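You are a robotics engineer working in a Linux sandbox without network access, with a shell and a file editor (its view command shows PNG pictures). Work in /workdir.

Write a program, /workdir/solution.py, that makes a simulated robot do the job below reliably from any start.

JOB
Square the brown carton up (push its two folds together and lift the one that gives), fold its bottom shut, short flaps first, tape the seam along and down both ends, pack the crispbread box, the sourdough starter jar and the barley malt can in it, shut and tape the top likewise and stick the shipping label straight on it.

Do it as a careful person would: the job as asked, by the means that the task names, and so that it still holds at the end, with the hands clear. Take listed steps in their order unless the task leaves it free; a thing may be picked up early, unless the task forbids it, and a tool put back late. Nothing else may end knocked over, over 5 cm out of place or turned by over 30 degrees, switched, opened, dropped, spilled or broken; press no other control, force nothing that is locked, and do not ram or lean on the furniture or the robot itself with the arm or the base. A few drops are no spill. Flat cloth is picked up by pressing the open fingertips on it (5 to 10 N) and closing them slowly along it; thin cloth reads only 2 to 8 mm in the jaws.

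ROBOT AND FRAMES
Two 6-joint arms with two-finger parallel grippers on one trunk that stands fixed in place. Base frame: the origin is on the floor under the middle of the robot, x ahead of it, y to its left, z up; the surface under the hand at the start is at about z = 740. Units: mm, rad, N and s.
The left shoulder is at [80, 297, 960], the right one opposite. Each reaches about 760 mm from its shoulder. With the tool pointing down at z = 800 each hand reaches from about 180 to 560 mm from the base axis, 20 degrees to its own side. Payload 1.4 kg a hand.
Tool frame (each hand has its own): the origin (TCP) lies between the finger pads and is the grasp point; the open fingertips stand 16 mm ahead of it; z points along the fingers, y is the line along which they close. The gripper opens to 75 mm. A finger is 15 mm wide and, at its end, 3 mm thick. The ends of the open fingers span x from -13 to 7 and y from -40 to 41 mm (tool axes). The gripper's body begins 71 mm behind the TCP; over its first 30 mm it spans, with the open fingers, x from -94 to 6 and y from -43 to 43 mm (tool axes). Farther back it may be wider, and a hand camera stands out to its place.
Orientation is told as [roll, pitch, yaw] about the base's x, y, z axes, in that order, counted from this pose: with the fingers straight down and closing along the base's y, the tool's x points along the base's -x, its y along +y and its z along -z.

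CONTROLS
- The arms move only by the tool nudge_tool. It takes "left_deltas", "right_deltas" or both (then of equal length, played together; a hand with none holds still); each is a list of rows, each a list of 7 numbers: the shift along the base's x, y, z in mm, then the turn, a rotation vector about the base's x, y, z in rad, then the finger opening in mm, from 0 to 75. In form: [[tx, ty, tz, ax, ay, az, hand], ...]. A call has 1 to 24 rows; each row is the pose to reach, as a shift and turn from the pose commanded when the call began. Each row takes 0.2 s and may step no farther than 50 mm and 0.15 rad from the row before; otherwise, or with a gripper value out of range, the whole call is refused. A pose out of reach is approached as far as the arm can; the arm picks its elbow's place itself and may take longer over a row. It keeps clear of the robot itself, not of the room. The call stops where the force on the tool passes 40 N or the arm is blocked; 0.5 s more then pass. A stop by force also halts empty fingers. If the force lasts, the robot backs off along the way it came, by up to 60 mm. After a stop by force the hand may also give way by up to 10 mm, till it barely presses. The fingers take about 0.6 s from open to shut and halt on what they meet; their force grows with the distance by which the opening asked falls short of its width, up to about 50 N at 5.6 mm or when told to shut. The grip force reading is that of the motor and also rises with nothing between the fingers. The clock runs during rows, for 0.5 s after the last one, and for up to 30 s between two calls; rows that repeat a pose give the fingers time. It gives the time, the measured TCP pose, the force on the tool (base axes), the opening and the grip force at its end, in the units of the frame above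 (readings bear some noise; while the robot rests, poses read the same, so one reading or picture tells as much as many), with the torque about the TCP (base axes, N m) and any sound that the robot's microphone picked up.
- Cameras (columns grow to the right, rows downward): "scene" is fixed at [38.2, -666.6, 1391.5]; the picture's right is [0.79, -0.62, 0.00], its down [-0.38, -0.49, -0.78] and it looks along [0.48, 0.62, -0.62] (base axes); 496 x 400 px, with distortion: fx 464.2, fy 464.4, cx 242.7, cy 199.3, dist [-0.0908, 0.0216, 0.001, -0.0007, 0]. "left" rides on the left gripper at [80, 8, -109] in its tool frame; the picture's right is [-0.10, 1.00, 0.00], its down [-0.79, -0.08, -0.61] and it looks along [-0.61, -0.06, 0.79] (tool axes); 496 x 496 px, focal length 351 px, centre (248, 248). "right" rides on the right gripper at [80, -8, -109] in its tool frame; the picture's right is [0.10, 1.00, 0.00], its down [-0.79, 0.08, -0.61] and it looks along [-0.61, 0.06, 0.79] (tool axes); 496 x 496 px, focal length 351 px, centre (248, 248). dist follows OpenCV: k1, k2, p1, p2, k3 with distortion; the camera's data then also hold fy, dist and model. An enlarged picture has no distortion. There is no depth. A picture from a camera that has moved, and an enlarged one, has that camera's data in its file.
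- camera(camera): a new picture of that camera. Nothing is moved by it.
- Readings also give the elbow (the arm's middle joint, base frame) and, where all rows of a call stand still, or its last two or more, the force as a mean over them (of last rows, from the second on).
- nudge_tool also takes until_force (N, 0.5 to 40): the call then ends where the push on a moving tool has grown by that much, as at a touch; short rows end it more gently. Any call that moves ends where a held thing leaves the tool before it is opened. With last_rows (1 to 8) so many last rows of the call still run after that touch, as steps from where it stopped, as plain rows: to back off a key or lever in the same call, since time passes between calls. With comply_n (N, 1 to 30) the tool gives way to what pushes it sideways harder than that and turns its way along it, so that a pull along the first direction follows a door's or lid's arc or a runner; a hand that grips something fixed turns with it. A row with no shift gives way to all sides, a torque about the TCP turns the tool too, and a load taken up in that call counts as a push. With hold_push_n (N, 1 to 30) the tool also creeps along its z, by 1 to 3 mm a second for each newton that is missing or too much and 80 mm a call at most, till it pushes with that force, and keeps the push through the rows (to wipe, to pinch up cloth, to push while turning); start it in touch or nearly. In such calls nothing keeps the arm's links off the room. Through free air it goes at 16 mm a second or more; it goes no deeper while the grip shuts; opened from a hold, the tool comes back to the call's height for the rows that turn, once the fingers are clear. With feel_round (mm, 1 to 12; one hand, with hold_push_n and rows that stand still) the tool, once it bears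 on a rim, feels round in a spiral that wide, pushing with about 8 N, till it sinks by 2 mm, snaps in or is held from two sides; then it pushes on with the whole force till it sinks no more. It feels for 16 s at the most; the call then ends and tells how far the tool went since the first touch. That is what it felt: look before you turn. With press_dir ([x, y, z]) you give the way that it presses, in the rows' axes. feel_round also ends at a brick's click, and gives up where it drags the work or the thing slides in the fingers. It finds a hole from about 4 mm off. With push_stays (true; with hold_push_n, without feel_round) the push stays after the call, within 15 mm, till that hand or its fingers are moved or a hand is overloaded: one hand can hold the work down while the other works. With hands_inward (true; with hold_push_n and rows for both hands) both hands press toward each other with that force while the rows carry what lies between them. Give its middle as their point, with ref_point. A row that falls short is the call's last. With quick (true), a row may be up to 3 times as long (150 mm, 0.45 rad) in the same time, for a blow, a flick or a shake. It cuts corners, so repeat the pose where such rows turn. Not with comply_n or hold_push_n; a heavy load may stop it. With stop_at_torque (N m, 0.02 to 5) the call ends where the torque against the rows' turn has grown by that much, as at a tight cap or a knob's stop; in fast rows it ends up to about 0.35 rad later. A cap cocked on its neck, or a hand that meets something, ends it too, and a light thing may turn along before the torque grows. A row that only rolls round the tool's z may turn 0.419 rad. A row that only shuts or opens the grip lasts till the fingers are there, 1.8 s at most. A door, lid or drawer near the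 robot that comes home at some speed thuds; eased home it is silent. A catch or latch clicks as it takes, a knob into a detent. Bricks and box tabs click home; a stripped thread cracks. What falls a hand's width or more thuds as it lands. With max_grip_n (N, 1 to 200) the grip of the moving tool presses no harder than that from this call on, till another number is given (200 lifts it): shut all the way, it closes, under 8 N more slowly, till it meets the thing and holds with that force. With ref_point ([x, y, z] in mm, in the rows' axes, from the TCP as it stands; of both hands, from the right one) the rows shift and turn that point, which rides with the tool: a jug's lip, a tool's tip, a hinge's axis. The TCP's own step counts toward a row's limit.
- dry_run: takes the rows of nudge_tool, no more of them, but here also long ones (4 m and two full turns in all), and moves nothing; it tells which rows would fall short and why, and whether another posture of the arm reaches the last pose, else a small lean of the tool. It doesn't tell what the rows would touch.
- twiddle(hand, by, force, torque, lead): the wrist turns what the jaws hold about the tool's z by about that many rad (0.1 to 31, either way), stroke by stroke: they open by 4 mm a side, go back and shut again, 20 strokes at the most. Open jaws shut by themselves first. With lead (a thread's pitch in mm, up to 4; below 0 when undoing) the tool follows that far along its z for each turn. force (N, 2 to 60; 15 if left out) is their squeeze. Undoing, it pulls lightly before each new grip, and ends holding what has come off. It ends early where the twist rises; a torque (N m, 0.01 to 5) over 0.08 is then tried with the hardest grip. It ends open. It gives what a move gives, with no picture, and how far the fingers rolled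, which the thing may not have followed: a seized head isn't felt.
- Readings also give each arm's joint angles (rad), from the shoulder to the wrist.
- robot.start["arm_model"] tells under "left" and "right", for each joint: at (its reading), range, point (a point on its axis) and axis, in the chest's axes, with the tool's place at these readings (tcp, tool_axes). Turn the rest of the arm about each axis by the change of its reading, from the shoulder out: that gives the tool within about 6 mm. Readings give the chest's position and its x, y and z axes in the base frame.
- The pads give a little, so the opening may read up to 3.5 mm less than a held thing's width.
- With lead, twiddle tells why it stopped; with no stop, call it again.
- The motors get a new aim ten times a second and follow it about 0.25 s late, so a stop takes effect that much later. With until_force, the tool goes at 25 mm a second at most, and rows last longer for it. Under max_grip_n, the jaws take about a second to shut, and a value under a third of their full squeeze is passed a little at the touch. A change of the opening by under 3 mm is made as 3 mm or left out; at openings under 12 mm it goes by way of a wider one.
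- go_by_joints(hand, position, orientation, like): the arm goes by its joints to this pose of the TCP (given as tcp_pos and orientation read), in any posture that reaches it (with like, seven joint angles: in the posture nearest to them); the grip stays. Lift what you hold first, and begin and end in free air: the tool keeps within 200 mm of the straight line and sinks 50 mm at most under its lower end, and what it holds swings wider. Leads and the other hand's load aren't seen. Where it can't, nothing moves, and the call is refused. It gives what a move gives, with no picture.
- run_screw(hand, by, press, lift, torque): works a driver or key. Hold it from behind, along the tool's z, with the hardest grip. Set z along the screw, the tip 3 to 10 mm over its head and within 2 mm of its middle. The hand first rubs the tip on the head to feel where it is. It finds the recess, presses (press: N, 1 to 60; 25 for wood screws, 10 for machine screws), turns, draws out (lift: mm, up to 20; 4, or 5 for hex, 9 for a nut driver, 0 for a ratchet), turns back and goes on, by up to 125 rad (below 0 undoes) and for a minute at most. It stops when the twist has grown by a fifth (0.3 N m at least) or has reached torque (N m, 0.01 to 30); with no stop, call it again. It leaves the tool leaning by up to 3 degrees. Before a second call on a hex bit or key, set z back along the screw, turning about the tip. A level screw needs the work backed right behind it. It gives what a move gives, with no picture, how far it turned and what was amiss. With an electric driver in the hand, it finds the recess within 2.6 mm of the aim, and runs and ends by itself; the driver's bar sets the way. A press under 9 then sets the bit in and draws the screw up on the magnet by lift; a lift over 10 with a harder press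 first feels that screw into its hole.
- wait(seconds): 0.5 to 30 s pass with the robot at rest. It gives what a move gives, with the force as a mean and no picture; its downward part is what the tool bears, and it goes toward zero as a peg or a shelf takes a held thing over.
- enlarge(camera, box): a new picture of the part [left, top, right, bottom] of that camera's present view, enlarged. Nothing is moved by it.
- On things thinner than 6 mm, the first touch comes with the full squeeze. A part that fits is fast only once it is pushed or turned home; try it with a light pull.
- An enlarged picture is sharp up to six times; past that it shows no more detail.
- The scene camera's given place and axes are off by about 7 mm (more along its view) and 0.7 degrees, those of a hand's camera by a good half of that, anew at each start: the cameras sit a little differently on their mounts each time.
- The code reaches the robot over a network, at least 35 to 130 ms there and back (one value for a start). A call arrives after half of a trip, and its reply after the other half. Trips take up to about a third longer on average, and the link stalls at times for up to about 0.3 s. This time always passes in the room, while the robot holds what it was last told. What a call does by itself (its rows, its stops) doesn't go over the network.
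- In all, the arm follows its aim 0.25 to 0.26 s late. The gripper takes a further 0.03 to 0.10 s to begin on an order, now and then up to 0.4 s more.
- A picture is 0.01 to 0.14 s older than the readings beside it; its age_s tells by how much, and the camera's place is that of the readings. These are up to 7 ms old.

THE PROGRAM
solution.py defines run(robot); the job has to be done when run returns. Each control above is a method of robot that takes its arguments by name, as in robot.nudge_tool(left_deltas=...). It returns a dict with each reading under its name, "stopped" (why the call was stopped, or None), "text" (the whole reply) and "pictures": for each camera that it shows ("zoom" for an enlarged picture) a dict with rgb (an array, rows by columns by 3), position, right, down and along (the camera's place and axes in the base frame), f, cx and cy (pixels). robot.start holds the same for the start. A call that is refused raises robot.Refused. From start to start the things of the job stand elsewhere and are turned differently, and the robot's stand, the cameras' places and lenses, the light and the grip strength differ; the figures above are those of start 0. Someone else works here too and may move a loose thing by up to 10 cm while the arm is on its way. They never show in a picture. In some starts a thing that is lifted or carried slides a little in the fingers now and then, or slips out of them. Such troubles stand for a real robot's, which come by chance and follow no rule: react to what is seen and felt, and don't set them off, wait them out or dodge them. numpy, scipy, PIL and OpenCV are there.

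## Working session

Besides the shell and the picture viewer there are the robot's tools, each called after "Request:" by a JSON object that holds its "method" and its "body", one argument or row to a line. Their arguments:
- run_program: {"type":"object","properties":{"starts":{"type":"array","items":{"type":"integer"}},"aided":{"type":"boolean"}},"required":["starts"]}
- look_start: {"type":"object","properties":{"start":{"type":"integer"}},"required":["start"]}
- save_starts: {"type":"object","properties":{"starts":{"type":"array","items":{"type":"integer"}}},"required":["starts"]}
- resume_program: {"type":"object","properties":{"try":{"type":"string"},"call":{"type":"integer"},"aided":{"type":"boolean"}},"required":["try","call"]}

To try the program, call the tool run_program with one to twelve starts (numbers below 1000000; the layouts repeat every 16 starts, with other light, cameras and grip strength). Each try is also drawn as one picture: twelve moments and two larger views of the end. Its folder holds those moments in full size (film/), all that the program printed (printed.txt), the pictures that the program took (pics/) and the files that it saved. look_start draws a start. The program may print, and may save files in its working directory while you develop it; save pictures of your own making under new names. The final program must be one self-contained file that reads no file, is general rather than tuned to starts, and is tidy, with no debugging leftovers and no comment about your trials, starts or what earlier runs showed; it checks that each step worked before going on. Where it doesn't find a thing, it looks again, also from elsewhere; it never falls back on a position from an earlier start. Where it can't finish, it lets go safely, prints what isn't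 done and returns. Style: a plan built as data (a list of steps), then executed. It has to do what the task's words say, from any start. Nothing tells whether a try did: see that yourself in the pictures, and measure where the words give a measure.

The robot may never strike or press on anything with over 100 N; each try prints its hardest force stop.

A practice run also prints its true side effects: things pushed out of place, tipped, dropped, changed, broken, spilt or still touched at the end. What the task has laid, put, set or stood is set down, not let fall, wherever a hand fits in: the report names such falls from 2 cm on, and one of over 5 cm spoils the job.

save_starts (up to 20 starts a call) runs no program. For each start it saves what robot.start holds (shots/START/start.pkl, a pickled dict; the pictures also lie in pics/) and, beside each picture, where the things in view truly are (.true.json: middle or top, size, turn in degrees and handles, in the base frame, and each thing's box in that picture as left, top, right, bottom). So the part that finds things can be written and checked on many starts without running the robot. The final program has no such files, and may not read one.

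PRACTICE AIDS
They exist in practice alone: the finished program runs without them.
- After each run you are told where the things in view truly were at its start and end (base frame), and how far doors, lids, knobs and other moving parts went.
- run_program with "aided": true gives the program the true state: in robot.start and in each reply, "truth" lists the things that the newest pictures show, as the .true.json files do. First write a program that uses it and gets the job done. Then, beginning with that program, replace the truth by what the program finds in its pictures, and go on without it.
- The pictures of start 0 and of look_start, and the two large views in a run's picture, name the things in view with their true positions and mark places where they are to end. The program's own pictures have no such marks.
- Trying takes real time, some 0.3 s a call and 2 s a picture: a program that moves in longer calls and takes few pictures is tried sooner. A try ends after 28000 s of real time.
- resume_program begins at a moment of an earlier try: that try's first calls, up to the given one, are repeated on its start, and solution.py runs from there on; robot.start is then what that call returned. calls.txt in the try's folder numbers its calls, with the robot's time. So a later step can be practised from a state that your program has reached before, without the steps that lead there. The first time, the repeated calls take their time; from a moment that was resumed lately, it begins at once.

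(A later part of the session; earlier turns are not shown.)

```bash
cd /workdir && cat src/85_pack.py src/60_goods.py
```

```text
# ---------------------------------------------------------------- packing

ASIDE = mirrored(270, 280, 1000, -50, 15, 0)
OVER_FLAPS = 190.0


def best_taken(bench, hand, thing, grip):
    """Of the turns that leave the thing looking the same, the one that suits the grip best."""
    twins = [thing.moved(thing.pose.turned(Z, angle)) for angle in range(0, 360, thing.period or 15)]
    return max(twins, key=lambda twin: min(30.0, grip_ease(bench, hand, twin, grip))
               - 0.02 * abs(wrap(twin.pose.yaw - bearing(twin.pose.p - FOOT[hand]))))


def handy_spot(bench, hand, good, grip):
    """A free spot near the good where it is easy to take with that grip."""
    others = bench.blocks([good.name])[1:]

    def merit(spot):
        stood = good.moved(lying(*spot, bearing(spot - FOOT[hand])))
        room = min(off_block(stood.pose(good.balls[:, :3]), good.balls[:, 3], *part) for part in others)
        return min(room - 15, grip_ease(bench, hand, stood, grip), 25.0) - 0.03 * norm(spot - good.pose.p)

    return max((vec(x, y, TABLE - good.low[2]) for x in np.arange(bench.edge + 65, 580, 30)
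                for y in np.arange(bench.ends[0] + 25, bench.ends[1] - 20, 30) if y * SIDE[hand] > 150), key=merit)


def is_in_carton(bench, good, place):
    """Whether a good that has slipped at that place, over the carton, shows in it or is nowhere else to be seen."""
    floor = bench.carton.floor()
    if np.any(np.abs(floor.inv()(place)[:2]) > (LONG / 2 + 10, WIDE / 2 + 10)):
        return False
    mouth = floor(np.array([(x, y, 168) for x in range(-96, 97, 4) for y in range(-60, 61, 4)]))
    shown = max(np.nansum(bench.eyes.shade([view], mouth, good.shapes[0][0]) > 0.6) for view in bench.sights)
    return shown > 12 or not bench.retrieve(good.name)


def shoving(floor, lean):
    """Ways in which closed fingertips push a good into the far left corner, where open ones have no room."""
    def way(x, y, height, side=0, pace=9, rest=0):
        return Way(floor * placed(vec(x, y, height), down(0, lean, side)), 0, pace=pace, rest=rest)

    return [way(72, -24, 95, rest=4), way(64, -24, 18), way(68, -5, 18, 4, 5), way(74, 15, 18, 8, 4, 1), way(64, -8, 22), way(70, -8, 100)]


def pack(bench, good, hand, lean, entry, place, shift=0.0, cornered=False):
    """Lowers a good between the flaps at `entry` (x, y, yaw on the carton's floor) and brings it to `place` (x, y)."""
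    arms, other = bench.arms, OTHER[hand]
    if good.name in bench.packed:
        return
    bring_round(bench)
    bench.go({other: Way(ASIDE[other], 75)})
    grip = Pose((shift, 0, bench.things[good.name].high[2] - 16), down(0, lean))
    for moves_left in (2, 1, 0):
        good = best_taken(bench, hand, bench.things[good.name], grip)
        if not moves_left or good.upright and grip_ease(bench, hand, good, grip) > 0:
            break
        move_aside(bench, good, handy_spot(bench, hand, good, grip))
    take(bench, hand, good, grip)
    bench.lift(hand, 30)

    def over(carton, height, slant=0.0):
        foot = carton.floor() * lying(*entry[:2], height + good.high[0] * sin(slant), entry[2])
        return {hand: Way(foot * Pose(R=turn(Y, -slant)) * Pose(-good.low[2] * Z) * bench.held[hand].pose.inv(), pace=10)}

    approach(bench, lambda carton: [{**over(carton, OVER_FLAPS, 14), other: Way(ASIDE[other])}])
    floor, ways_in = bench.carton.floor(), [over(bench.carton, *station) for station in ((OVER_FLAPS, 14), (115,), (50,))]
    arms.run(*ways_in)
    if arms.miss(hand) > 20:
        raise Trouble(f'the {good.name} does not go in')
    set_down(bench, hand, floor * lying(*place, -good.low[2], entry[2]), good.width + 8, 60 * Z)
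    bench.packed.add(bench.things.pop(good.name).name)
    if cornered:
        arms.run(*together(**{hand: shoving(floor, lean)}))
    arms.run(*ways_in[1::-1])


# ---------------------------------------------------------------- taking and setting down

HOVER = 45.0


def backed_off(pose, distance=HOVER):
    return pose.shifted(-distance * pose.R[:, 2])


def hand_for(thing):
    return 'left' if thing.pose.p[1] > 0 else 'right'


def grips_on(thing, leans):
    """Tool poses, in the thing's axes, that take it by its top."""
    yaws, shifts = (range(0, 360, 20), (0,)) if thing.round_one else ((0, 180), (0, -22))
    return [Pose(shift * heading(yaw) + (thing.high[2] - 20) * Z, down(yaw, lean))
            for lean in leans for yaw in yaws for shift in shifts]


def grip_ease(bench, hand, thing, grip):
    pose = thing.pose * grip
    return bench.ease([{hand: Way(pose, 75)}, {hand: Way(backed_off(pose), 75)}], without=[thing.name])


def take(bench, hand, thing, grip, gap=75.0):
    """Closes the hand on a thing, after a last look from just above it. Where someone has moved it, it has a new home."""
    arms, expected = bench.arms, thing.pose
    for _ in range(4):
        bench.go({hand: Way(backed_off(thing.pose * grip), gap)})
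        seen = bench.look(thing, [hand])
        moved, thing = (seen.pose * grip).gap_to(backed_off(arms.aim(hand), -HOVER)), seen
        if moved[0] < 12 and moved[1] < 0.15:
            break
    else:
        raise Trouble(f'the {thing.name} does not stay put')
    if grip_ease(bench, hand, thing, grip) < -8 and thing.name != GUN.name:
        raise Trouble(f'there is no room for the fingers at the {thing.name}')
    pose = thing.pose * grip
    arms.run({hand: Way(backed_off(pose, HOVER - 12), pace=12)}, {hand: Way(pose, pace=10, rest=1)})
    arms.settle(hand)
    arms.grip([hand], 0, thing.width, thing.squeeze)
    if not bench.grips(hand, thing):
        raise Trouble(f'the fingers have missed the {thing.name}')
    if thing.name != GUN.name or thing.pose.gap_to(expected)[0] > 20:
        bench.homes[thing.name] = thing.pose
    bench.hold(hand, thing, arms.pose(hand).inv() * thing.pose)


def set_down(bench, hand, pose, gap=75.0, away=None):
    """Lowers what the hand holds from just above that pose, opens the fingers and draws them away."""
    arms, thing = bench.arms, bench.held[hand]
    tool = pose * thing.pose.inv()
    arms.run({hand: Way(tool.shifted(9 * Z), pace=8)},
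             {hand: Way(tool, force=-(1.5 + thing.weight) * Z, at=thing.pose.p, pace=4, rest=2)})
    if arms.tip(hand)[2] > arms.aim(hand)(TIP)[2] + 25:
        raise Trouble(f'the {thing.name} does not go down')
    bench.check_grip(hand)
    bench.release(hand, pose)
    arms.run({hand: Way(tool, gap)})
    arms.grip([hand], gap)
    arms.run({hand: Way(backed_off(tool, HOVER + 10) if away is None else tool.shifted(away), pace=12)})


def carry_to(bench, hand, pose):
    """Sets what the hand holds down at that pose on the table."""
    thing = bench.held[hand]
    bench.go({hand: pose.shifted(22 * Z) * thing.pose.inv()}, pace=25)
    set_down(bench, hand, pose)
    bench.look((thing.kind.moved(pose) if pose.R[2, 2] > 0.9 else thing.moved(pose)), [hand])


def move_aside(bench, thing, spot):
    """Stands a good upright on that spot."""
    hand = hand_for(thing)
    yaws = range(0, 360, 40) if thing.round_one or not thing.upright else bearing(spot - FOOT[hand]) + vec(0, 180)
    goals = [lying(*level(spot, TABLE - thing.low[2]), yaw) for yaw in yaws]
    grips = grips_on(thing, (5, 20) if thing.upright else (42, 52, 62))
    grips = sorted(grips, key=lambda grip: -min(25.0, grip_ease(bench, hand, thing, grip)))[:8]
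    grip, goal = max(itertools.product(grips, goals), key=lambda pair: min(
        grip_ease(bench, hand, thing, pair[0]), grip_ease(bench, hand, thing.moved(pair[1]), pair[0]), 25.0)
        - 3 * pair[1].gap_to(thing.pose)[1])
    take(bench, hand, thing, grip)
    bench.lift(hand, 22)
    carry_to(bench, hand, goal)


def clear_place(bench):
    """Chooses where to square the carton up, and moves the goods out of the way of that work."""
    def rehearsal(site):
        stages, carton, track = [], bench.carton, [bench.carton]
        while not lies_ready(carton, site):
            moves, cartons = flat_shift(bench.arms, carton, site)
            stages, carton, track = stages + moves, cartons[-1], track + cartons
        return stages + squaring(carton), track

    def merit(site):
        stages, track = rehearsal(site)
        rim = np.vstack([carton.footprint() for carton in track[3:]] + [level(site, TABLE + 5)])
        free = [off_block(rim, 0, *bench.things[name].block()) for name in (GUN.name, FEEDER.name)]
        free.append(bench.ease(stages, without=['carton'] + [good.name for good in GOODS]) + 10)
        return min(*free, 20.0) - 0.02 * abs(site[1] + 30) - 0.06 * abs(site[0] - bench.site[0])

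    bench.flat_site = max((bench.site + (x, y, 0) for x in (0, -25, -50) for y in range(-110, 51, 20)
                           if x == 0 or bench.site[0] + x >= bench.edge + 120), key=merit)
    stages, track = rehearsal(bench.flat_site)
    stages.append({'right': Way(bench.homes[GUN.name] * GUN_GRIP['right'], 50)})
    balls = np.vstack([np.column_stack([way.pose(on_tool[:, :3]), on_tool[:, 3]]) for stage in stages
                       for hand, way in stage.items() for on_tool in [hand_balls(hand, 40)]])
    swept = [carton.block() for carton in track] + [block(Pose(bench.site), (-200, -220, 0), (200, 260, 200))]

    def freedom(thing, spots):
        others = [other.block() for name, other in bench.things.items() if name not in (thing.name, 'carton')]
        middles, radii = spots[:, None] + thing.balls[:, :3] @ thing.pose.R.T, thing.balls[:, 3]
        return np.min([off_balls(middles, radii, balls[:, :3], balls[:, 3])]
                      + [off_block(middles, radii, *part) for part in swept], 0), \
            np.min([off_block(middles, radii, *part) for part in others], 0)

    for good in sorted(GOODS, key=lambda good: -abs(bench.things[good.name].pose.p[1])):
        thing = bench.things[good.name]
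        hand, now = hand_for(thing), freedom(thing, thing.pose.p[None])[0][0]
        if now > 15:
            continue
        spots = np.array([(x, y, thing.pose.p[2]) for x in np.arange(bench.edge + thing.high[0] + 15, 540, 10)
                          for y in np.arange(bench.ends[0] + 25, bench.ends[1] - 20, 10) if y * SIDE[hand] > 0])
        work, neighbours = freedom(thing.moved(Pose(thing.pose.p)), spots)
        merits = np.minimum(np.minimum(work, 45), neighbours - 5) - 0.03 * np.linalg.norm(spots - thing.pose.p, axis=1)
        if work[np.argmax(merits)] > now + 10:
            move_aside(bench, thing, spots[np.argmax(merits)])
```

View /workdir/runs/106_start97/film.png

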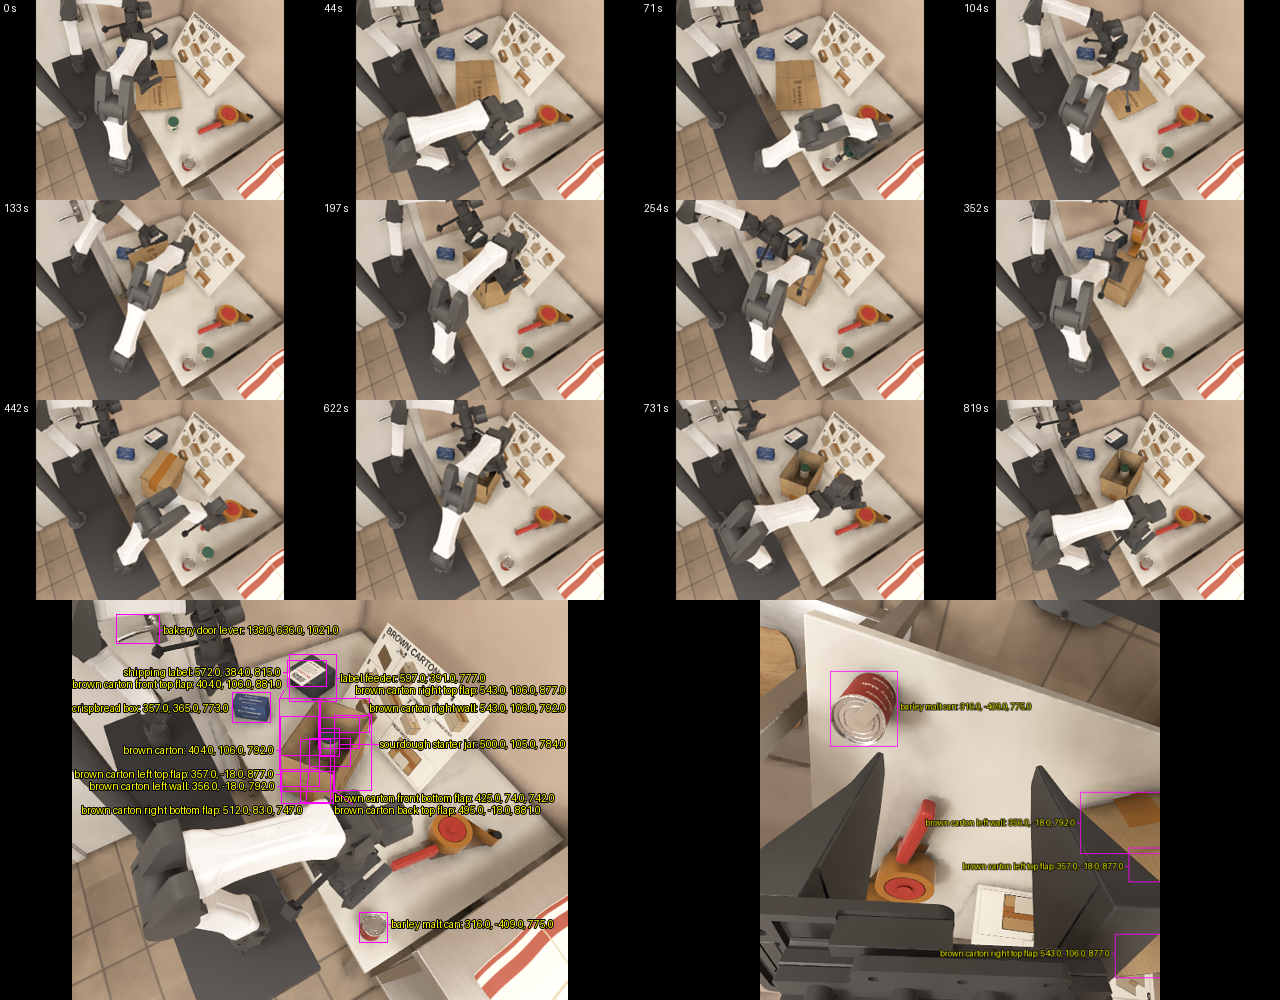

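```bash
cd /workdir && sed -n 1,212p src/40_things.py
```

```text
# ---------------------------------------------------------------- the things

class Thing:
    """A rigid thing on the table: coloured convex parts and the box that bounds it, in its own axes."""

    least_match = 0.45
    plane = np.eye(3)

    def __init__(self, name, shapes, low, high, period, balls=(), weight=0.0, handle=None, squeeze=20):
        self.name, self.shapes, self.low, self.high = name, shapes, vec(*low), vec(*high)
        self.period, self.round_one = period, period == 0
        self.balls, self.weight, self.squeeze, self.kind = np.array(balls, float), weight, squeeze, self
        self.grip_y, self.width = handle or (0.0, 2 * self.high[1])
        self.girth = 2 * float(np.sum(self.high[:2] - self.low[:2]))
        self.spread = vec(30, 30, 0.01 if self.round_one else 15)
        self.pose = Pose((0, 0, TABLE - self.low[2]))

    def moved(self, pose):
        twin = object.__new__(type(self))
        twin.__dict__.update(self.__dict__, pose=pose)
        return twin

    def varied(self, values):
        return self.moved(self.pose.turned(self.plane[:, 2], values[2]).shifted(self.plane[:, :2] @ values[:2]))

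    def toppled(self):
        """The thing fallen over about its y."""
        twin = self.moved(Pose(level(self.pose.p, TABLE + self.high[0]), turn(Y, 90)))
        twin.period, twin.spread = 360, vec(30, 30, 15)
        return twin

    @property
    def upright(self):
        return self.pose.R[2, 2] > 0.9

    def between(self, tool):
        """The thing, given in tool axes, as it may lie between the jaws of a tool with that pose."""
        twin = self.moved(tool * self.pose)
        twin.plane, twin.spread, twin.least_match = tool.R[:, [2, 0, 1]], vec(12, 12, 8), 0.25
        return twin

    def parts(self):
        return [(kind, self.pose(corners)) for kind, corners in self.shapes]

    def block(self):
        return block(self.pose, self.low, self.high)

    def blocks(self):
        return [self.block()]

    def footprint(self):
        """Points round the box that bounds it, just above the table."""
        pose, half = self.block()
        corners = pose(CORNERS * half)
        return np.array([level(a + share * (b - a), TABLE + 5) for a, b in itertools.combinations(corners, 2)
                         for share in (0, 0.25, 0.5, 0.75, 1)])


JAR = Thing('sourdough starter jar', [('green', drum_corners((0, 0), 27, 24, 36))],
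            (-27, -27, -36), (27, 27, 36), 0, [(0, 0, z, 29) for z in (-12, 14)], 1.5)
CAN = Thing('barley malt can', [('red', drum_corners((0, 0), 26, -33, 33)), ('blank', drum_corners((0, 0), 28, 33, 41))],
            (-26, -26, -35), (26, 26, 35), 0, [(0, 0, z, 28) for z in (-12, 14)], 1.5)
CRISPBREAD, FLAT_CRISPBREAD = (
    Thing('crispbread box', [('blue', box_corners(-half, half))], -half, half, 180,
          [(x, (half[1] - 24) * side, (half[2] - 21) * side, 28) for x in (-33, 0, 33) for side in (-1, 1)], 1.0)
    for half in (vec(55, 24, 33), vec(55, 33, 24)))
GOODS = (CRISPBREAD, JAR, CAN)

# The tape gun's axes: x toward its nose, y toward its blade, z up as it lies.
HANDLE_Y, ROLLER = -18.3, vec(140, -49, 0)
GUN = Thing('tape gun', [('red', box_corners((-153, HANDLE_Y - 10, -16), (-27, HANDLE_Y + 10, 16))),
                         ('orange', drum_corners((36, 10), 52.5, -24, 24)),
                         ('orange', prism_corners([(83, 33), (84, 34), (131, -57), (130, -58)], -24, 24)),
                         ('orange', drum_corners(ROLLER[:2], 12.5, -24, 24)),
                         ('blank', prism_corners([(-41, 21), (-41, -33), (128, -52), (140, -28), (-10, 23)], -29, -25))],
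            (-153, -62, -29), (153, 63, 29), 360,
            [(x, HANDLE_Y, 0, 19) for x in range(-137, -20, 28)] + [(36, 10, 0, 57), (95, -25, 0, 30), (132, -40, 0, 27)],
            4.4, (HANDLE_Y, 20.0), FULL_GRIP)

# How a thing may lie after it has slipped from the fingers.
RESTINGS = {GUN.name: [GUN], JAR.name: [JAR, JAR.toppled()], CAN.name: [CAN, CAN.toppled()],
            CRISPBREAD.name: [CRISPBREAD, FLAT_CRISPBREAD, CRISPBREAD.toppled()]}

# The feeder's x points from the label's free end, which is toward the robot, to its far end; the label's middle is its origin.
FEEDER = Thing('label feeder', [('dark', box_corners((-22, -59, -75), (84, 59, -1))),
                                ('pale', box_corners((-26, -38, -0.1), (57, 38, 0))),
                                ('blank', box_corners((-60, -42, -3), (-22, 42, 1)))], (-57, -60, -75), (85, 60, 1), 180)

LONG, WIDE, CARD, FLAP = 220.0, 150.0, 3.5, 75.0
LONG_WALL, SHORT_WALL = 50.7, 47.0
BOTTOM, TOP = 0, 1
LONG_WALLS, SHORT_WALLS = [0, 2], [1, 3]
# Where flaps come to rest: when they have been folded down, and when they have been pressed right back.
SPRUNG, CREASED = 52.0, 92.0


class Carton(Thing):
    """Axes: x along the long walls, y from the bottom to the top. Walls 0 and 2 are long, 1 and 3 short.

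    `fold` is the angle between the walls, `flaps[end, wall]` how far each flap is folded in.
    """

    def __init__(self):
        self.name, self.girth, self.period, self.round_one = 'carton', 1100.0, 360, False
        self.pose, self.fold, self.flaps = Pose(), 2.0, np.zeros((2, 4))
        self.loose, self.spread = [], vec(30, 30, 10, 0.01)

    def posed(self, pose=None, fold=None):
        """The carton so placed, resting on the table."""
        twin = self.moved(self.pose if pose is None else pose)
        twin.fold, twin.flaps = self.fold if fold is None else fold, self.flaps.copy()
        twin.pose = twin.pose.shifted((TABLE - twin.pose(twin.slabs())[..., 2].min()) * Z)
        return twin

    def doubting(self, fold=0.01, flaps=(), by=15.0):
        """The carton with its fold and these flaps to be measured too."""
        twin = self.moved(self.pose)
        twin.loose, twin.spread = list(flaps), vec(30, 30, 10, fold, *[by] * len(flaps))
        return twin

    def varied(self, values):
        twin = self.posed(super().varied(values).pose, self.fold + values[3])
        for flap, change in zip(self.loose, values[4:]):
            twin.flaps[flap] += change
        return twin

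    def with_flaps(self, walls, angles):
        """The carton with these flaps of its upper end so folded."""
        twin = self.posed().doubting()
        twin.flaps[self.upper_end, walls] = angles
        return twin

    def sheared(self, fold):
        """The lying carton with that fold, its lower wall staying where it is."""
        return self.posed(self.pose.shifted(WIDE / 2 * (cos(fold) - cos(self.fold)) * self.pose.R[:, 0]), fold)

    def rivals(self):
        """The other states in which a step may have left the carton at this place."""
        if not self.standing:
            return [self.sheared(fold).doubting(fold=15) for fold in (2, 25, 55, 85)]
        loose = [(self.upper_end, wall) for wall in LONG_WALLS]
        return [self.with_flaps(LONG_WALLS, angles).doubting(3, loose, 8)
                for angles in (*itertools.product((0, SPRUNG), repeat=2), (90, 90))]

    def creases(self):
        slope = WIDE / 2 * vec(cos(self.fold), 0, sin(self.fold))
        return np.array([a * LONG / 2 * X + b * slope for a, b in ((-1, -1), (1, -1), (1, 1), (-1, 1))])

    def slabs(self):
        """Corners of the four walls, each followed by its bottom flap and its top flap."""
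        creases, slabs, shares = self.creases(), [], (CORNERS + 1) / 2
        for wall in range(4):
            start, span = creases[wall], creases[(wall + 1) % 4] - creases[wall]
            along, half = unit(span), SHORT_WALL if wall % 2 else LONG_WALL
            out = vec(along[2], 0, -along[0])
            slabs.append(start - half * Y + shares @ [span, 2 * half * Y, CARD * out])
            for end, up in ((BOTTOM, -Y), (TOP, Y)):
                c, s = cos(self.flaps[end, wall]), sin(self.flaps[end, wall])
                face = c * out + s * up
                slabs.append(start + 3 * along + half * up + CARD / 2 * (out - face)
                             + shares @ [span - 6 * along, FLAP * (c * up - s * out), CARD * face])
        return np.array(slabs)

    def hinge(self, end, wall):
        """The middle of a flap's hinge; x points into the carton and z along the open flap."""
        start, finish = self.creases()[[wall, (wall + 1) % 4]]
        along, up = unit(finish - start), Y if end == TOP else -Y
        inward = vec(-along[2], 0, along[0])
        return self.pose * Pose((start + finish - CARD * inward) / 2 + (SHORT_WALL if wall % 2 else LONG_WALL) * up,
                                np.column_stack([inward, np.cross(up, inward), up]))

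    def facing(self, direction, walls=range(4)):
        """The wall whose outside looks most nearly that way."""
        return min(walls, key=lambda wall: self.hinge(TOP, wall).R[:, 0] @ direction)

    @property
    def upper_end(self):
        return TOP if self.pose.R[2, 1] > 0 else BOTTOM

    @property
    def standing(self):
        return abs(self.pose.R[2, 1]) > 0.9

    @property
    def upper_flaps(self):
        return self.flaps[self.upper_end]

    def lid(self):
        """The middle of the shut upper end; x points along the seam toward the robot."""
        return lying(*(self.pose.p + (LONG_WALL + CARD / 2) * Z), 180 + wrap(self.pose.yaw, 180))

    def floor(self):
        """The middle of the floor inside; x points along the long walls away from the robot."""
        return lying(*level(self.pose.p, TABLE + 2 * CARD + 1), wrap(self.pose.yaw, 180))

    def parts(self):
        return [('card', corners) for corners in self.pose(self.slabs())]

    def block(self):
        corners = self.slabs().reshape(-1, 3)
        return block(self.pose, corners.min(0), corners.max(0))

    def blocks(self):
        """One block for each wall and flap."""
        parts = []
        for corners in self.pose(self.slabs()):
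            sides = corners[[4, 2, 1]] - corners[0]
            sizes = np.linalg.norm(sides, axis=1)
            parts.append((Pose(corners.mean(0), sides.T / sizes), sizes / 2))
        return parts
```

```bash
cd /workdir && cat dev/pics; sed -n 290,345p runs/106_start97/calls.txt | tr '\n' ';'; echo; ls runs/106_start97/pics | grep png | tail -50 | tr '\n' ' '
```

```text
#!/usr/bin/env python3
"""pics RUN n n n ... [c=3] [s=400]: montage of a run's pictures"""
import cv2, glob, sys, os, numpy as np
o=dict(c=3,s=400); ims=[]; run=None
for a in sys.argv[1:]:
    if '=' in a: o[a[0]]=int(a[2:])
for a in sys.argv[1:]:
    if '=' in a: continue
    if '_' in a: run=a; continue
    calls=[int(l.split()[0]) for l in open(f'/workdir/runs/{run}/calls.txt') if l.split()[-1] in ('camera','enlarge')]
    fs=[p for p in sorted(glob.glob(f'/workdir/runs/{run}/pics/*.png'),key=lambda p:int(os.path.basename(p).split('_')[0])) if not os.path.basename(p).startswith('000')]
    m=dict(zip(calls[::-1],fs[::-1])); f=[m[int(a)]] if int(a) in m else []
    if len(calls)!=len(fs): print('counts',len(calls),len(fs))
    if not f: print('none',a); continue
    S=o['s']; im=cv2.imread(f[0]); s=S/max(im.shape[:2]); im=cv2.resize(im,None,fx=s,fy=s,interpolation=cv2.INTER_AREA); c=np.zeros((S,S,3),np.uint8); c[:im.shape[0],:im.shape[1]]=im[:S,:S]; ims.append(c)
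c=min(o['c'],len(ims)); ims+=[0*ims[0]]*(-len(ims)%c)
if os.path.exists('/workdir/tmp/a.png'): os.remove('/workdir/tmp/a.png')
cv2.imwrite('/workdir/tmp/a.png',np.vstack([np.hstack(ims[i:i+c]) for i in range(0,len(ims),c)]))
290 540.9 s enlarge;291 545.1 s nudge_tool;292 548.5 s nudge_tool;293 549.9 s nudge_tool;294 551.1 s nudge_tool;295 553.0 s nudge_tool;296 558.5 s nudge_tool;297 562.4 s nudge_tool;298 566.3 s nudge_tool;299 567.7 s nudge_tool;300 573.0 s nudge_tool;301 573.1 s camera;302 573.3 s enlarge;303 575.3 s nudge_tool;304 578.2 s nudge_tool;305 579.1 s nudge_tool;306 580.3 s nudge_tool;307 586.0 s nudge_tool;308 587.7 s nudge_tool;309 587.8 s camera;310 588.0 s enlarge;311 589.5 s nudge_tool;312 589.6 s camera;313 589.7 s enlarge;314 594.0 s nudge_tool;315 595.0 s nudge_tool;316 596.5 s nudge_tool;317 597.9 s nudge_tool;318 599.6 s nudge_tool;319 605.4 s nudge_tool;320 609.9 s nudge_tool;321 611.9 s nudge_tool;322 612.8 s nudge_tool;323 614.0 s nudge_tool;324 615.7 s nudge_tool;325 615.8 s camera;326 616.0 s enlarge;327 621.9 s nudge_tool;328 622.8 s nudge_tool;329 622.9 s camera;330 623.1 s camera;331 623.2 s enlarge;332 628.7 s nudge_tool;333 634.3 s nudge_tool;334 638.2 s nudge_tool;335 638.3 s camera;336 638.5 s enlarge;337 640.5 s nudge_tool;338 643.3 s nudge_tool;339 644.2 s nudge_tool;340 645.4 s nudge_tool;341 651.0 s nudge_tool;342 651.1 s camera;343 651.3 s enlarge;344 655.5 s nudge_tool;345 656.6 s nudge_tool;
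306_right.png 307_zoom.png 310_left.png 311_right.png 312_zoom.png 317_left.png 318_right.png 319_zoom.png 324_right.png 325_zoom.png 332_left.png 333_zoom.png 345_right.png 346_zoom.png 353_left.png 354_zoom.png 357_left.png 358_zoom.png 370_right.png 371_zoom.png 375_left.png 376_right.png 377_zoom.png 381_right.png 382_zoom.png 388_left.png 389_zoom.png 402_right.png 403_zoom.png 406_left.png 407_right.png 408_zoom.png 413_right.png 414_zoom.png 421_left.png 422_zoom.png 435_right.png 436_zoom.png 439_left.png 440_right.png 441_zoom.png 445_right.png 446_zoom.png 455_left.png 456_zoom.png 468_right.png 469_zoom.png 473_left.png 474_right.png 475_zoom.png 
```

```bash
cd /workdir && dev/pics 106_start97 309 310 312 313 325 326 329 330 331 c=3 s=400
```

```text
(no output)
```

View /workdir/tmp/a.png

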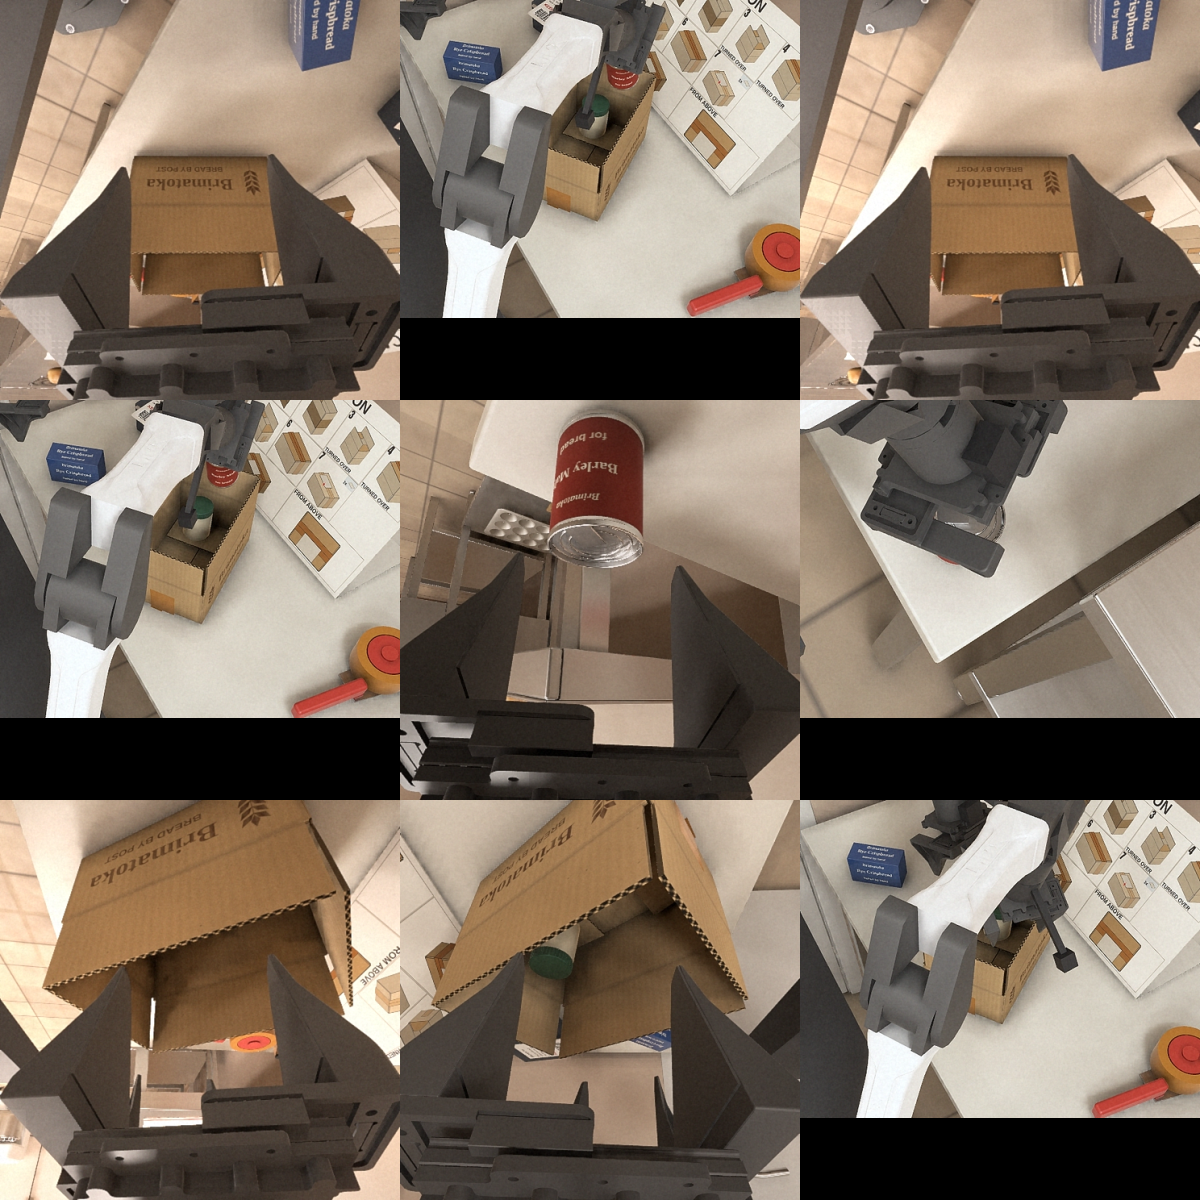

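```bash
cd /workdir && cat dev/tail.py | head -170
```

```text
# ================================================================ DEV ONLY
import pickle, sys, time, glob, os, traceback
np.set_printoptions(precision=1, suppress=True, linewidth=170)
sys.modules.setdefault(__name__, sys.modules.get(__name__) or type(sys)(__name__))
class Dev:
    trace = False; least = (9,); n = 0; truth = {}; seen = set(); log = []; t0 = time.time(); arms = None
def f1(v): return '[' + ' '.join('%.1f' % x for x in np.ravel(v)) + ']'
def note(r):
    Dev.seen = set()
    for t in r.get('truth') or []:
        k = t['name'].replace('brown carton ', ''); Dev.truth[k] = t; Dev.seen.add(k)
_call = Arms.call
def call(self, control, **kw):
    Dev.arms = self
    r = _call(self, control, **kw); Dev.n += 1; note(r)
    if Dev.trace and control == 'nudge_tool':
        T = true_carton(); tips = [T[0].inv()(self.tip(h)) for h in HANDS] if T else []
        print(f'[{Dev.n}]', ' '.join(f'{h[0]} {f1(self.tip(h))} Fy {self.force(h)[1]:.1f}' for h in HANDS), '| on', *map(f1, tips), 'fold %.0f' % T[1] if T else '', 'ex%s ey%s' % tuple((100 * T[0].R[:, k]).round().astype(int) for k in (0, 1)) if T else '')
    for l in r['text'].split('\n'):
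        if control not in ('camera', 'enlarge') and l.strip() and not l.startswith(('clock', 'left_', 'right_', 'chest', 'right joints allow', 'left joints allow', 'truth', 'stops so')): print(f'  [{Dev.n}] >>', l[:170])
    return r
Arms.call = call
_rows = Arms.rows_for
def rows_for(self, steps):
    for h in HANDS:
        rooms = [self.joints(h, s[h].pose) for s in steps if h in s]
        if rooms: q, r = min(rooms, key=lambda a: a[1]); Dev.least = min(Dev.least, (r, h[0], int(np.argmin(np.minimum(q - JOINT_RANGE[:, 0], JOINT_RANGE[:, 1] - q))) + 1 if np.min(np.minimum(q - JOINT_RANGE[:, 0], JOINT_RANGE[:, 1] - q)) < r + 1e-6 else 0))
        if rooms and min(r for _, r in rooms) < 0.0: q, r = min(rooms, key=lambda a: a[1]); print(f'  !! {h} room {r:.2f} q', ' '.join('%.2f' % x for x in q))
    return _rows(self, steps)
Arms.rows_for = rows_for
class Pick(pickle.Pickler):
    def reducer_override(self, o):
        return NotImplemented
    def persistent_id(self, o):
        if isinstance(o, type) and o.__name__ in globals() and globals()[o.__name__] is o and o.__module__ == __name__: return o.__name__
        if Dev.arms is not None and o is Dev.arms.robot: return 'ROBOT'
class Unpick(pickle.Unpickler):
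    def persistent_load(self, k): return Dev.robot if k == 'ROBOT' else globals()[k]
def dump(o, path):
    with open(path, 'wb') as f: Pick(f).dump(o)
def undump(path):
    return Unpick(open(path, 'rb')).load()
def view_state(self):
    d = dict(self.__dict__); d['maps'] = {}; d['rgb'] = np.round(self.rgb - 4).clip(0, 255).astype(np.uint8); return d
def view_set(self, d):
    self.__dict__.update(d); self.rgb = self.rgb.astype(np.float32) + 4
View.__getstate__ = view_state; View.__setstate__ = view_set
def show(tag='', hands=HANDS):
    a = Dev.arms
    for h in hands:
        m = a.pose(h); g = a.aim(h)
        print(f"[{Dev.n}] {tag} {h[0]} tip={f1(m(TIP))} e={f1(m.p - g.p)} eR={f1(np.degrees(rotvec(m.R @ g.R.T)))} F={f1(a.force(h))} gap={a.opening(h)}")
def true_carton():
    t = Dev.truth; k = [k for k in ('back wall', 'left wall', 'right wall') if k in Dev.seen]
    if not k: return None
    ey = -unit(t[k[0]]['axis']); ex = None
    for f, sg in (('back bottom flap', 1), ('front bottom flap', -1), ('back top flap', -1), ('front top flap', 1)):
        if f in Dev.seen: ex = sg * unit(t[f]['axis'])
    if ex is None: return None
    ex = unit(ex - ey * (ex @ ey)); R = np.column_stack([ex, ey, np.cross(ex, ey)])
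    a = t[k[0]]['now'] if k[0] != 'back wall' else 180 - t[k[0]]['now']
    off = {'back wall': vec(75 * cos(a), 0, 75 * sin(a) + 1.75), 'left wall': vec(-110 - 1.75 * sin(a), 0, 1.75 * cos(a)), 'right wall': vec(110 + 1.75 * sin(a), 0, -1.75 * cos(a))}[k[0]]
    return Pose(vec(*t[k[0]]['centre']) - R @ off, R), a
def box(tag=''):
    t = Dev.truth; T = true_carton()
    s = ' '.join(f"{''.join(w[0] for w in k.split())}={t[k]['now']:.0f}{'' if k in Dev.seen else '?'}" for k in sorted(t) if 'now' in t[k] and 'flap' in k and abs(t[k]['now']) > 3)
    print(f"[{Dev.n}] {tag} true", (f"{f1(T[0].p)} ex{(T[0].R[:,0]*100).round().astype(int)} ey{(T[0].R[:,1]*100).round().astype(int)} yaw {T[0].yaw:.1f} fold {T[1]:.0f}" if T else '-'), s)
def true_of(name):
    for k, t in Dev.truth.items():
        if name in k and 'goal' not in k and 'centre' in t: return f"{t['centre']} y{t.get('yaw')} t{t.get('tilt')}{'' if k in Dev.seen else '(old)'}"
def draw(thing, views, errors):
    out = []
    for v in views:
        im = np.ascontiguousarray((v.rgb - 4).clip(0, 255).astype(np.uint8)); e = v.eye(errors)
        for th in (thing if isinstance(thing, list) else [thing]):
            o = Outline(v, e, th.parts(), 4.0)
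            for p in o.uv:
                if 0 <= p[0] < im.shape[1] and 0 <= p[1] < im.shape[0]: cv2.circle(im, (int(p[0]), int(p[1])), 1, (0, 255, 0), -1)
        s = 496 / max(im.shape[:2]); im = cv2.resize(im, None, fx=s, fy=s); c = np.zeros((496, 496, 3), np.uint8); c[:im.shape[0], :im.shape[1]] = im[:496, :496]; out.append(c)
    return out
def sheet(ims, path='/workdir/tmp/a.png', cols=4, scale=1.0):
    cols = min(cols, len(ims)); ims = ims + [0 * ims[0]] * (-len(ims) % cols)
    W = np.vstack([np.hstack(ims[i:i + cols]) for i in range(0, len(ims), cols)])
    cv2.imwrite(path, cv2.resize(W, None, fx=scale, fy=scale, interpolation=cv2.INTER_AREA)[:, :, ::-1])
def begin(robot):
    sys.stdout = open('log.txt', 'w', buffering=1); Dev.robot = robot; Dev.t0 = time.time(); note(robot.start)
Dev.split = False; Dev.sheets = True; Dev.mock = False
def truth_line(th):
    if th.name == 'carton':
        T = true_carton(); s = f"carton {f1(th.pose.p)} yaw {th.pose.yaw:.1f} fold {th.fold:.0f} flaps {th.flaps.round().astype(int).tolist()}"
        if T: s += f" | err {f1(th.pose.p - T[0].p)} {np.degrees(th.pose.gap_to(T[0])[1]):.1f}deg fold {T[1]:.0f} " + ' '.join(f"{''.join(w[0] for w in k.split()[:2])}={t['now']:.0f}{'' if k in Dev.seen else '?'}" for k, t in sorted(Dev.truth.items()) if 'now' in t and 'flap' in k and abs(t['now']) > 3)
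        return s
    k = {'tape gun': 'red tape gun', 'label feeder': 'shipping label'}.get(th.name, th.name); t = Dev.truth.get(k)
    return f"{th.name} {f1(th.pose.p)} yaw {th.pose.yaw:.1f}" + (f" | err {f1(th.pose.p - t['centre'])} yaw {t.get('yaw')} tilt {t.get('tilt')}{'' if k in Dev.seen else ' (old)'}" if t else '')
_measure = Bench.measure
def measure(self, thing, views, *a, **k):
    r = _measure(self, thing, views, *a, **k)
    print(f'[{Dev.n}] see', (truth_line(r) + f' m={r.match:.2f} moved {r.pose.gap_to(thing.pose)[0]:.0f}') if r else f'{thing.name} NOT FOUND; expected ' + truth_line(thing))
    if thing.name == 'carton' and self.packed and Dev.truth and self.carton.upper_flaps.max() < 20 and not Dev.mock: goods(self)
    if Dev.sheets: sheet(draw(r or thing, views, self.arms.errors), f'see{Dev.n:03d}.jpg', scale=0.8)
    for h, th in self.held.items():
        if th.name in Dev.seen: print('   held', truth_line(th.moved(self.arms.pose(h) * th.pose)), 'my tilt %.0f' % np.degrees(np.arccos((self.arms.pose(h) * th.pose).R[2, 2])))
    return r
Bench.measure = measure
_find = Bench.find
def find(self, thing, views):
    r = _find(self, thing, views)
    if not Dev.mock and (r is None or r.match < 0.6):
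        print(f'[{Dev.n}] find', thing.name, r and 'm=%.2f' % r.match); self.arms.reply = {a: b for a, b in self.arms.reply.items() if a != 'pictures'}
        dump((self, thing, views), f'find{Dev.n:03d}_{thing.name.split()[-1]}.pkl')
    return r
Bench.find = find
_lih = Bench.look_in_hand
def look_in_hand(self, hand, cameras):
    before = self.held[hand].pose; fit = self.eyes.fit; got = []
    def spy(thing, views, *a, **k): r = fit(thing, views, *a, **k); got.append((r, thing, views)); return r
    self.eyes.fit = spy
    try: r = _lih(self, hand, cameras)
    finally: del self.eyes.fit
    w = r.moved(self.arms.pose(hand) * r.pose); ms = [round(g[0].match, 2) if g[0] else 0 for g in got]; got = got[int(np.argmax(ms))]; print('   fits', ms)
    print(f'[{Dev.n}] in {hand}', truth_line(w), 'my tilt %.1f' % np.degrees(np.arccos(w.pose.R[2, 2])), 'grip at', f1(r.pose.inv().p), 'change', f1(r.pose.p - before.p), f1(np.degrees(rotvec(r.pose.R @ before.R.T))), 'm=%.2f doubt %s' % (got[0].match, f1(got[0].doubt)) if got[0] else 'NOT FOUND', 'gap', self.arms.opening(hand))
    if Dev.sheets: sheet(draw(w, got[2], self.arms.errors), f'see{Dev.n:03d}.jpg', scale=0.8)
    return r
Bench.look_in_hand = look_in_hand
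_run = Arms.run
def run_stages(self, *stages, **k):
    contact = any(norm(w.force) > 0 for s in stages for w in s.values())
    if Dev.split and contact and len(stages) > 1:
        for s in stages: _run(self, s, **k); show('', list(s)); box(true_of('tape gun') if 'left' in s and self.load['left'].weight > 4 else '')
    else:
        try: _run(self, *stages, **k)
        finally:
            if not Dev.mock and (contact or Dev.split or len(stages) < 4): show('', [h for h in HANDS if any(h in s for s in stages)])
Arms.run = run_stages
def refresh(bench):
    for proto in (GUN, FEEDER, *GOODS):
        for th in [*bench.things.values(), *bench.held.values()]:
            if th.name == proto.name and np.allclose(th.high, proto.high) and th.period == proto.period: th.__dict__.update(proto.__dict__, pose=th.pose)
    if not hasattr(bench, 'landings'): bench.landings = []
    bench.eyes.things = bench.things; bench.lost = {}
    if not hasattr(bench.arms, 'most_grip'): bench.arms.most_grip = dict.fromkeys(HANDS, 200)
    if not hasattr(bench, 'homes'):
        bench.homes = {GUN.name: bench.gun_home}; bench.lost = set(); bench.packed = set(bench.packed); bench.sights = []; bench.landing = None
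def dev_plan(robot, resume=None, stop=99, plan=None, first=None):
    """resume=(run, pickle name); first = plan index to begin at"""
    begin(robot); plan = list(plan or PLAN); first = first or 0
    if resume:
        bench, Dev.n, Dev.truth = undump(glob.glob(f'/workdir/runs/{resume[0]}*/step{resume[1]}.pkl')[0]); Dev.arms = bench.arms
        refresh(bench)
        if not first and plan == list(PLAN): first = int(str(resume[1]).split('_')[0])
    else: bench = Bench(robot); Dev.arms = bench.arms
    began, times = [], collections.Counter()
    def mark(k, name):
        bench.arms.reply = {a: b for a, b in bench.arms.reply.items() if a != 'pictures'}
        sights, bench.sights = bench.sights, []
        dump((bench, Dev.n, Dev.truth), f'step{k}{"_%d" % times[k] if times[k] else ""}.pkl'); times[k] += 1; bench.sights = sights
        print(f"== step {k} after call {Dev.n} clock {bench.arms.reply['clock']} real {time.time() - Dev.t0:.0f}", name)
    def wrapped(k, step):
        def action(b, **kw):
            if k < first and not began: return
            began.append(k); mark(k, step.name)
            try: step.action(b, **kw)
            except Exception as e:
                print('TROUBLE', k, repr(e)[:150], ' < '.join(f'{f.name}:{f.lineno}' for f in traceback.extract_tb(e.__traceback__)[:0:-1])); box(); raise
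            if Dev.least[0] < 0.12: print('   least room step', k, '%.2f %s J%d' % Dev.least)
            Dev.least = (9,)
            if step.action is survey:
                print('edge', bench.edge, 'ends', f1(bench.ends))
```

```bash
cd /workdir && grep -n "pack the\|== \|jar" runs/105_start18/log.txt | cut -c1-260 | head -60
```

```text
1:== step 0 after call 0 clock 0.0 real 0 find the things
10:   sourdough starter jar [388.5 -239.6 776.0] yaw 0.0 | err [-0.5 -0.6 0.0] yaw 128.0 tilt 0 m=0.65
12:== step 1 after call 29 clock 33.3 real 133 clear a place for the carton
13:[32] see sourdough starter jar [389.2 -240.4 776.0] yaw 0.0 | err [0.2 -1.4 0.0] yaw 128.0 tilt 0 m=0.90 moved 1
24:[45] see sourdough starter jar [292.9 -330.2 776.0] yaw 0.0 | err [-0.1 -0.2 0.0] yaw 128.0 tilt 0 m=0.94 moved 4
37:== step 2 after call 61 clock 99.5 real 207 lay the carton ready
51:== step 3 after call 78 clock 123.6 real 241 square the carton up
66:== step 4 after call 100 clock 171.9 real 310 stand the carton bottom up
81:== step 5 after call 113 clock 200.4 real 353 fold the short bottom flaps
92:== step 6 after call 126 clock 224.3 real 392 fold the long bottom flaps
107:== step 7 after call 159 clock 280.7 real 481 fetch the tape gun for the bottom
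125:== step 8 after call 186 clock 325.8 real 563 tape the bottom
152:== step 9 after call 233 clock 407.6 real 760 put the tape gun back after the bottom
169:== step 10 after call 260 clock 453.8 real 852 check the tape on the bottom
177:== step 11 after call 264 clock 458.3 real 859 stand the carton upright
184:== step 12 after call 279 clock 492.3 real 909 pack the jar
191:[295] see sourdough starter jar [293.6 -331.0 776.0] yaw 60.0 | err [0.6 -1.0 0.0] yaw 128.0 tilt 0 m=0.53 moved 1
198:   held sourdough starter jar [501.9 72.8 979.6] yaw 32.0 | err [-1.1 -0.2 -2.4] yaw 99.0 tilt 15 my tilt 14
206:== step 13 after call 311 clock 561.5 real 994 pack the can
214:    goods sourdough starter jar [78.3 41.6 35.0] [498.0, 113.0, 783.0] y103.0 t0
222:== step 14 after call 329 clock 597.2 real 1041 pack the crispbread
244:    goods sourdough starter jar [78.0 43.0 35.0] [499.0, 111.0, 783.0] y104.0 t0
253:== step 15 after call 365 clock 654.1 real 1123 fold the top flaps
257:    goods sourdough starter jar [78.0 43.0 35.0] [499.0, 111.0, 783.0] y104.0 t0
276:== step 16 after call 408 clock 723.4 real 1249 fetch the tape gun for the top
296:== step 17 after call 437 clock 771.1 real 1322 tape the top
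323:== step 18 after call 487 clock 855.8 real 1510 put the tape gun back after the top
340:== step 19 after call 514 clock 902.0 real 1598 check the tape on the top
348:== step 20 after call 518 clock 907.0 real 1608 lay the label on the carton
363:== step 21 after call 540 clock 951.2 real 1699 press the label down
372:== step 22 after call 568 clock 1018.4 real 1808 clear the hands
373:== step 23 after call 569 clock 1023.2 real 1811 END
```

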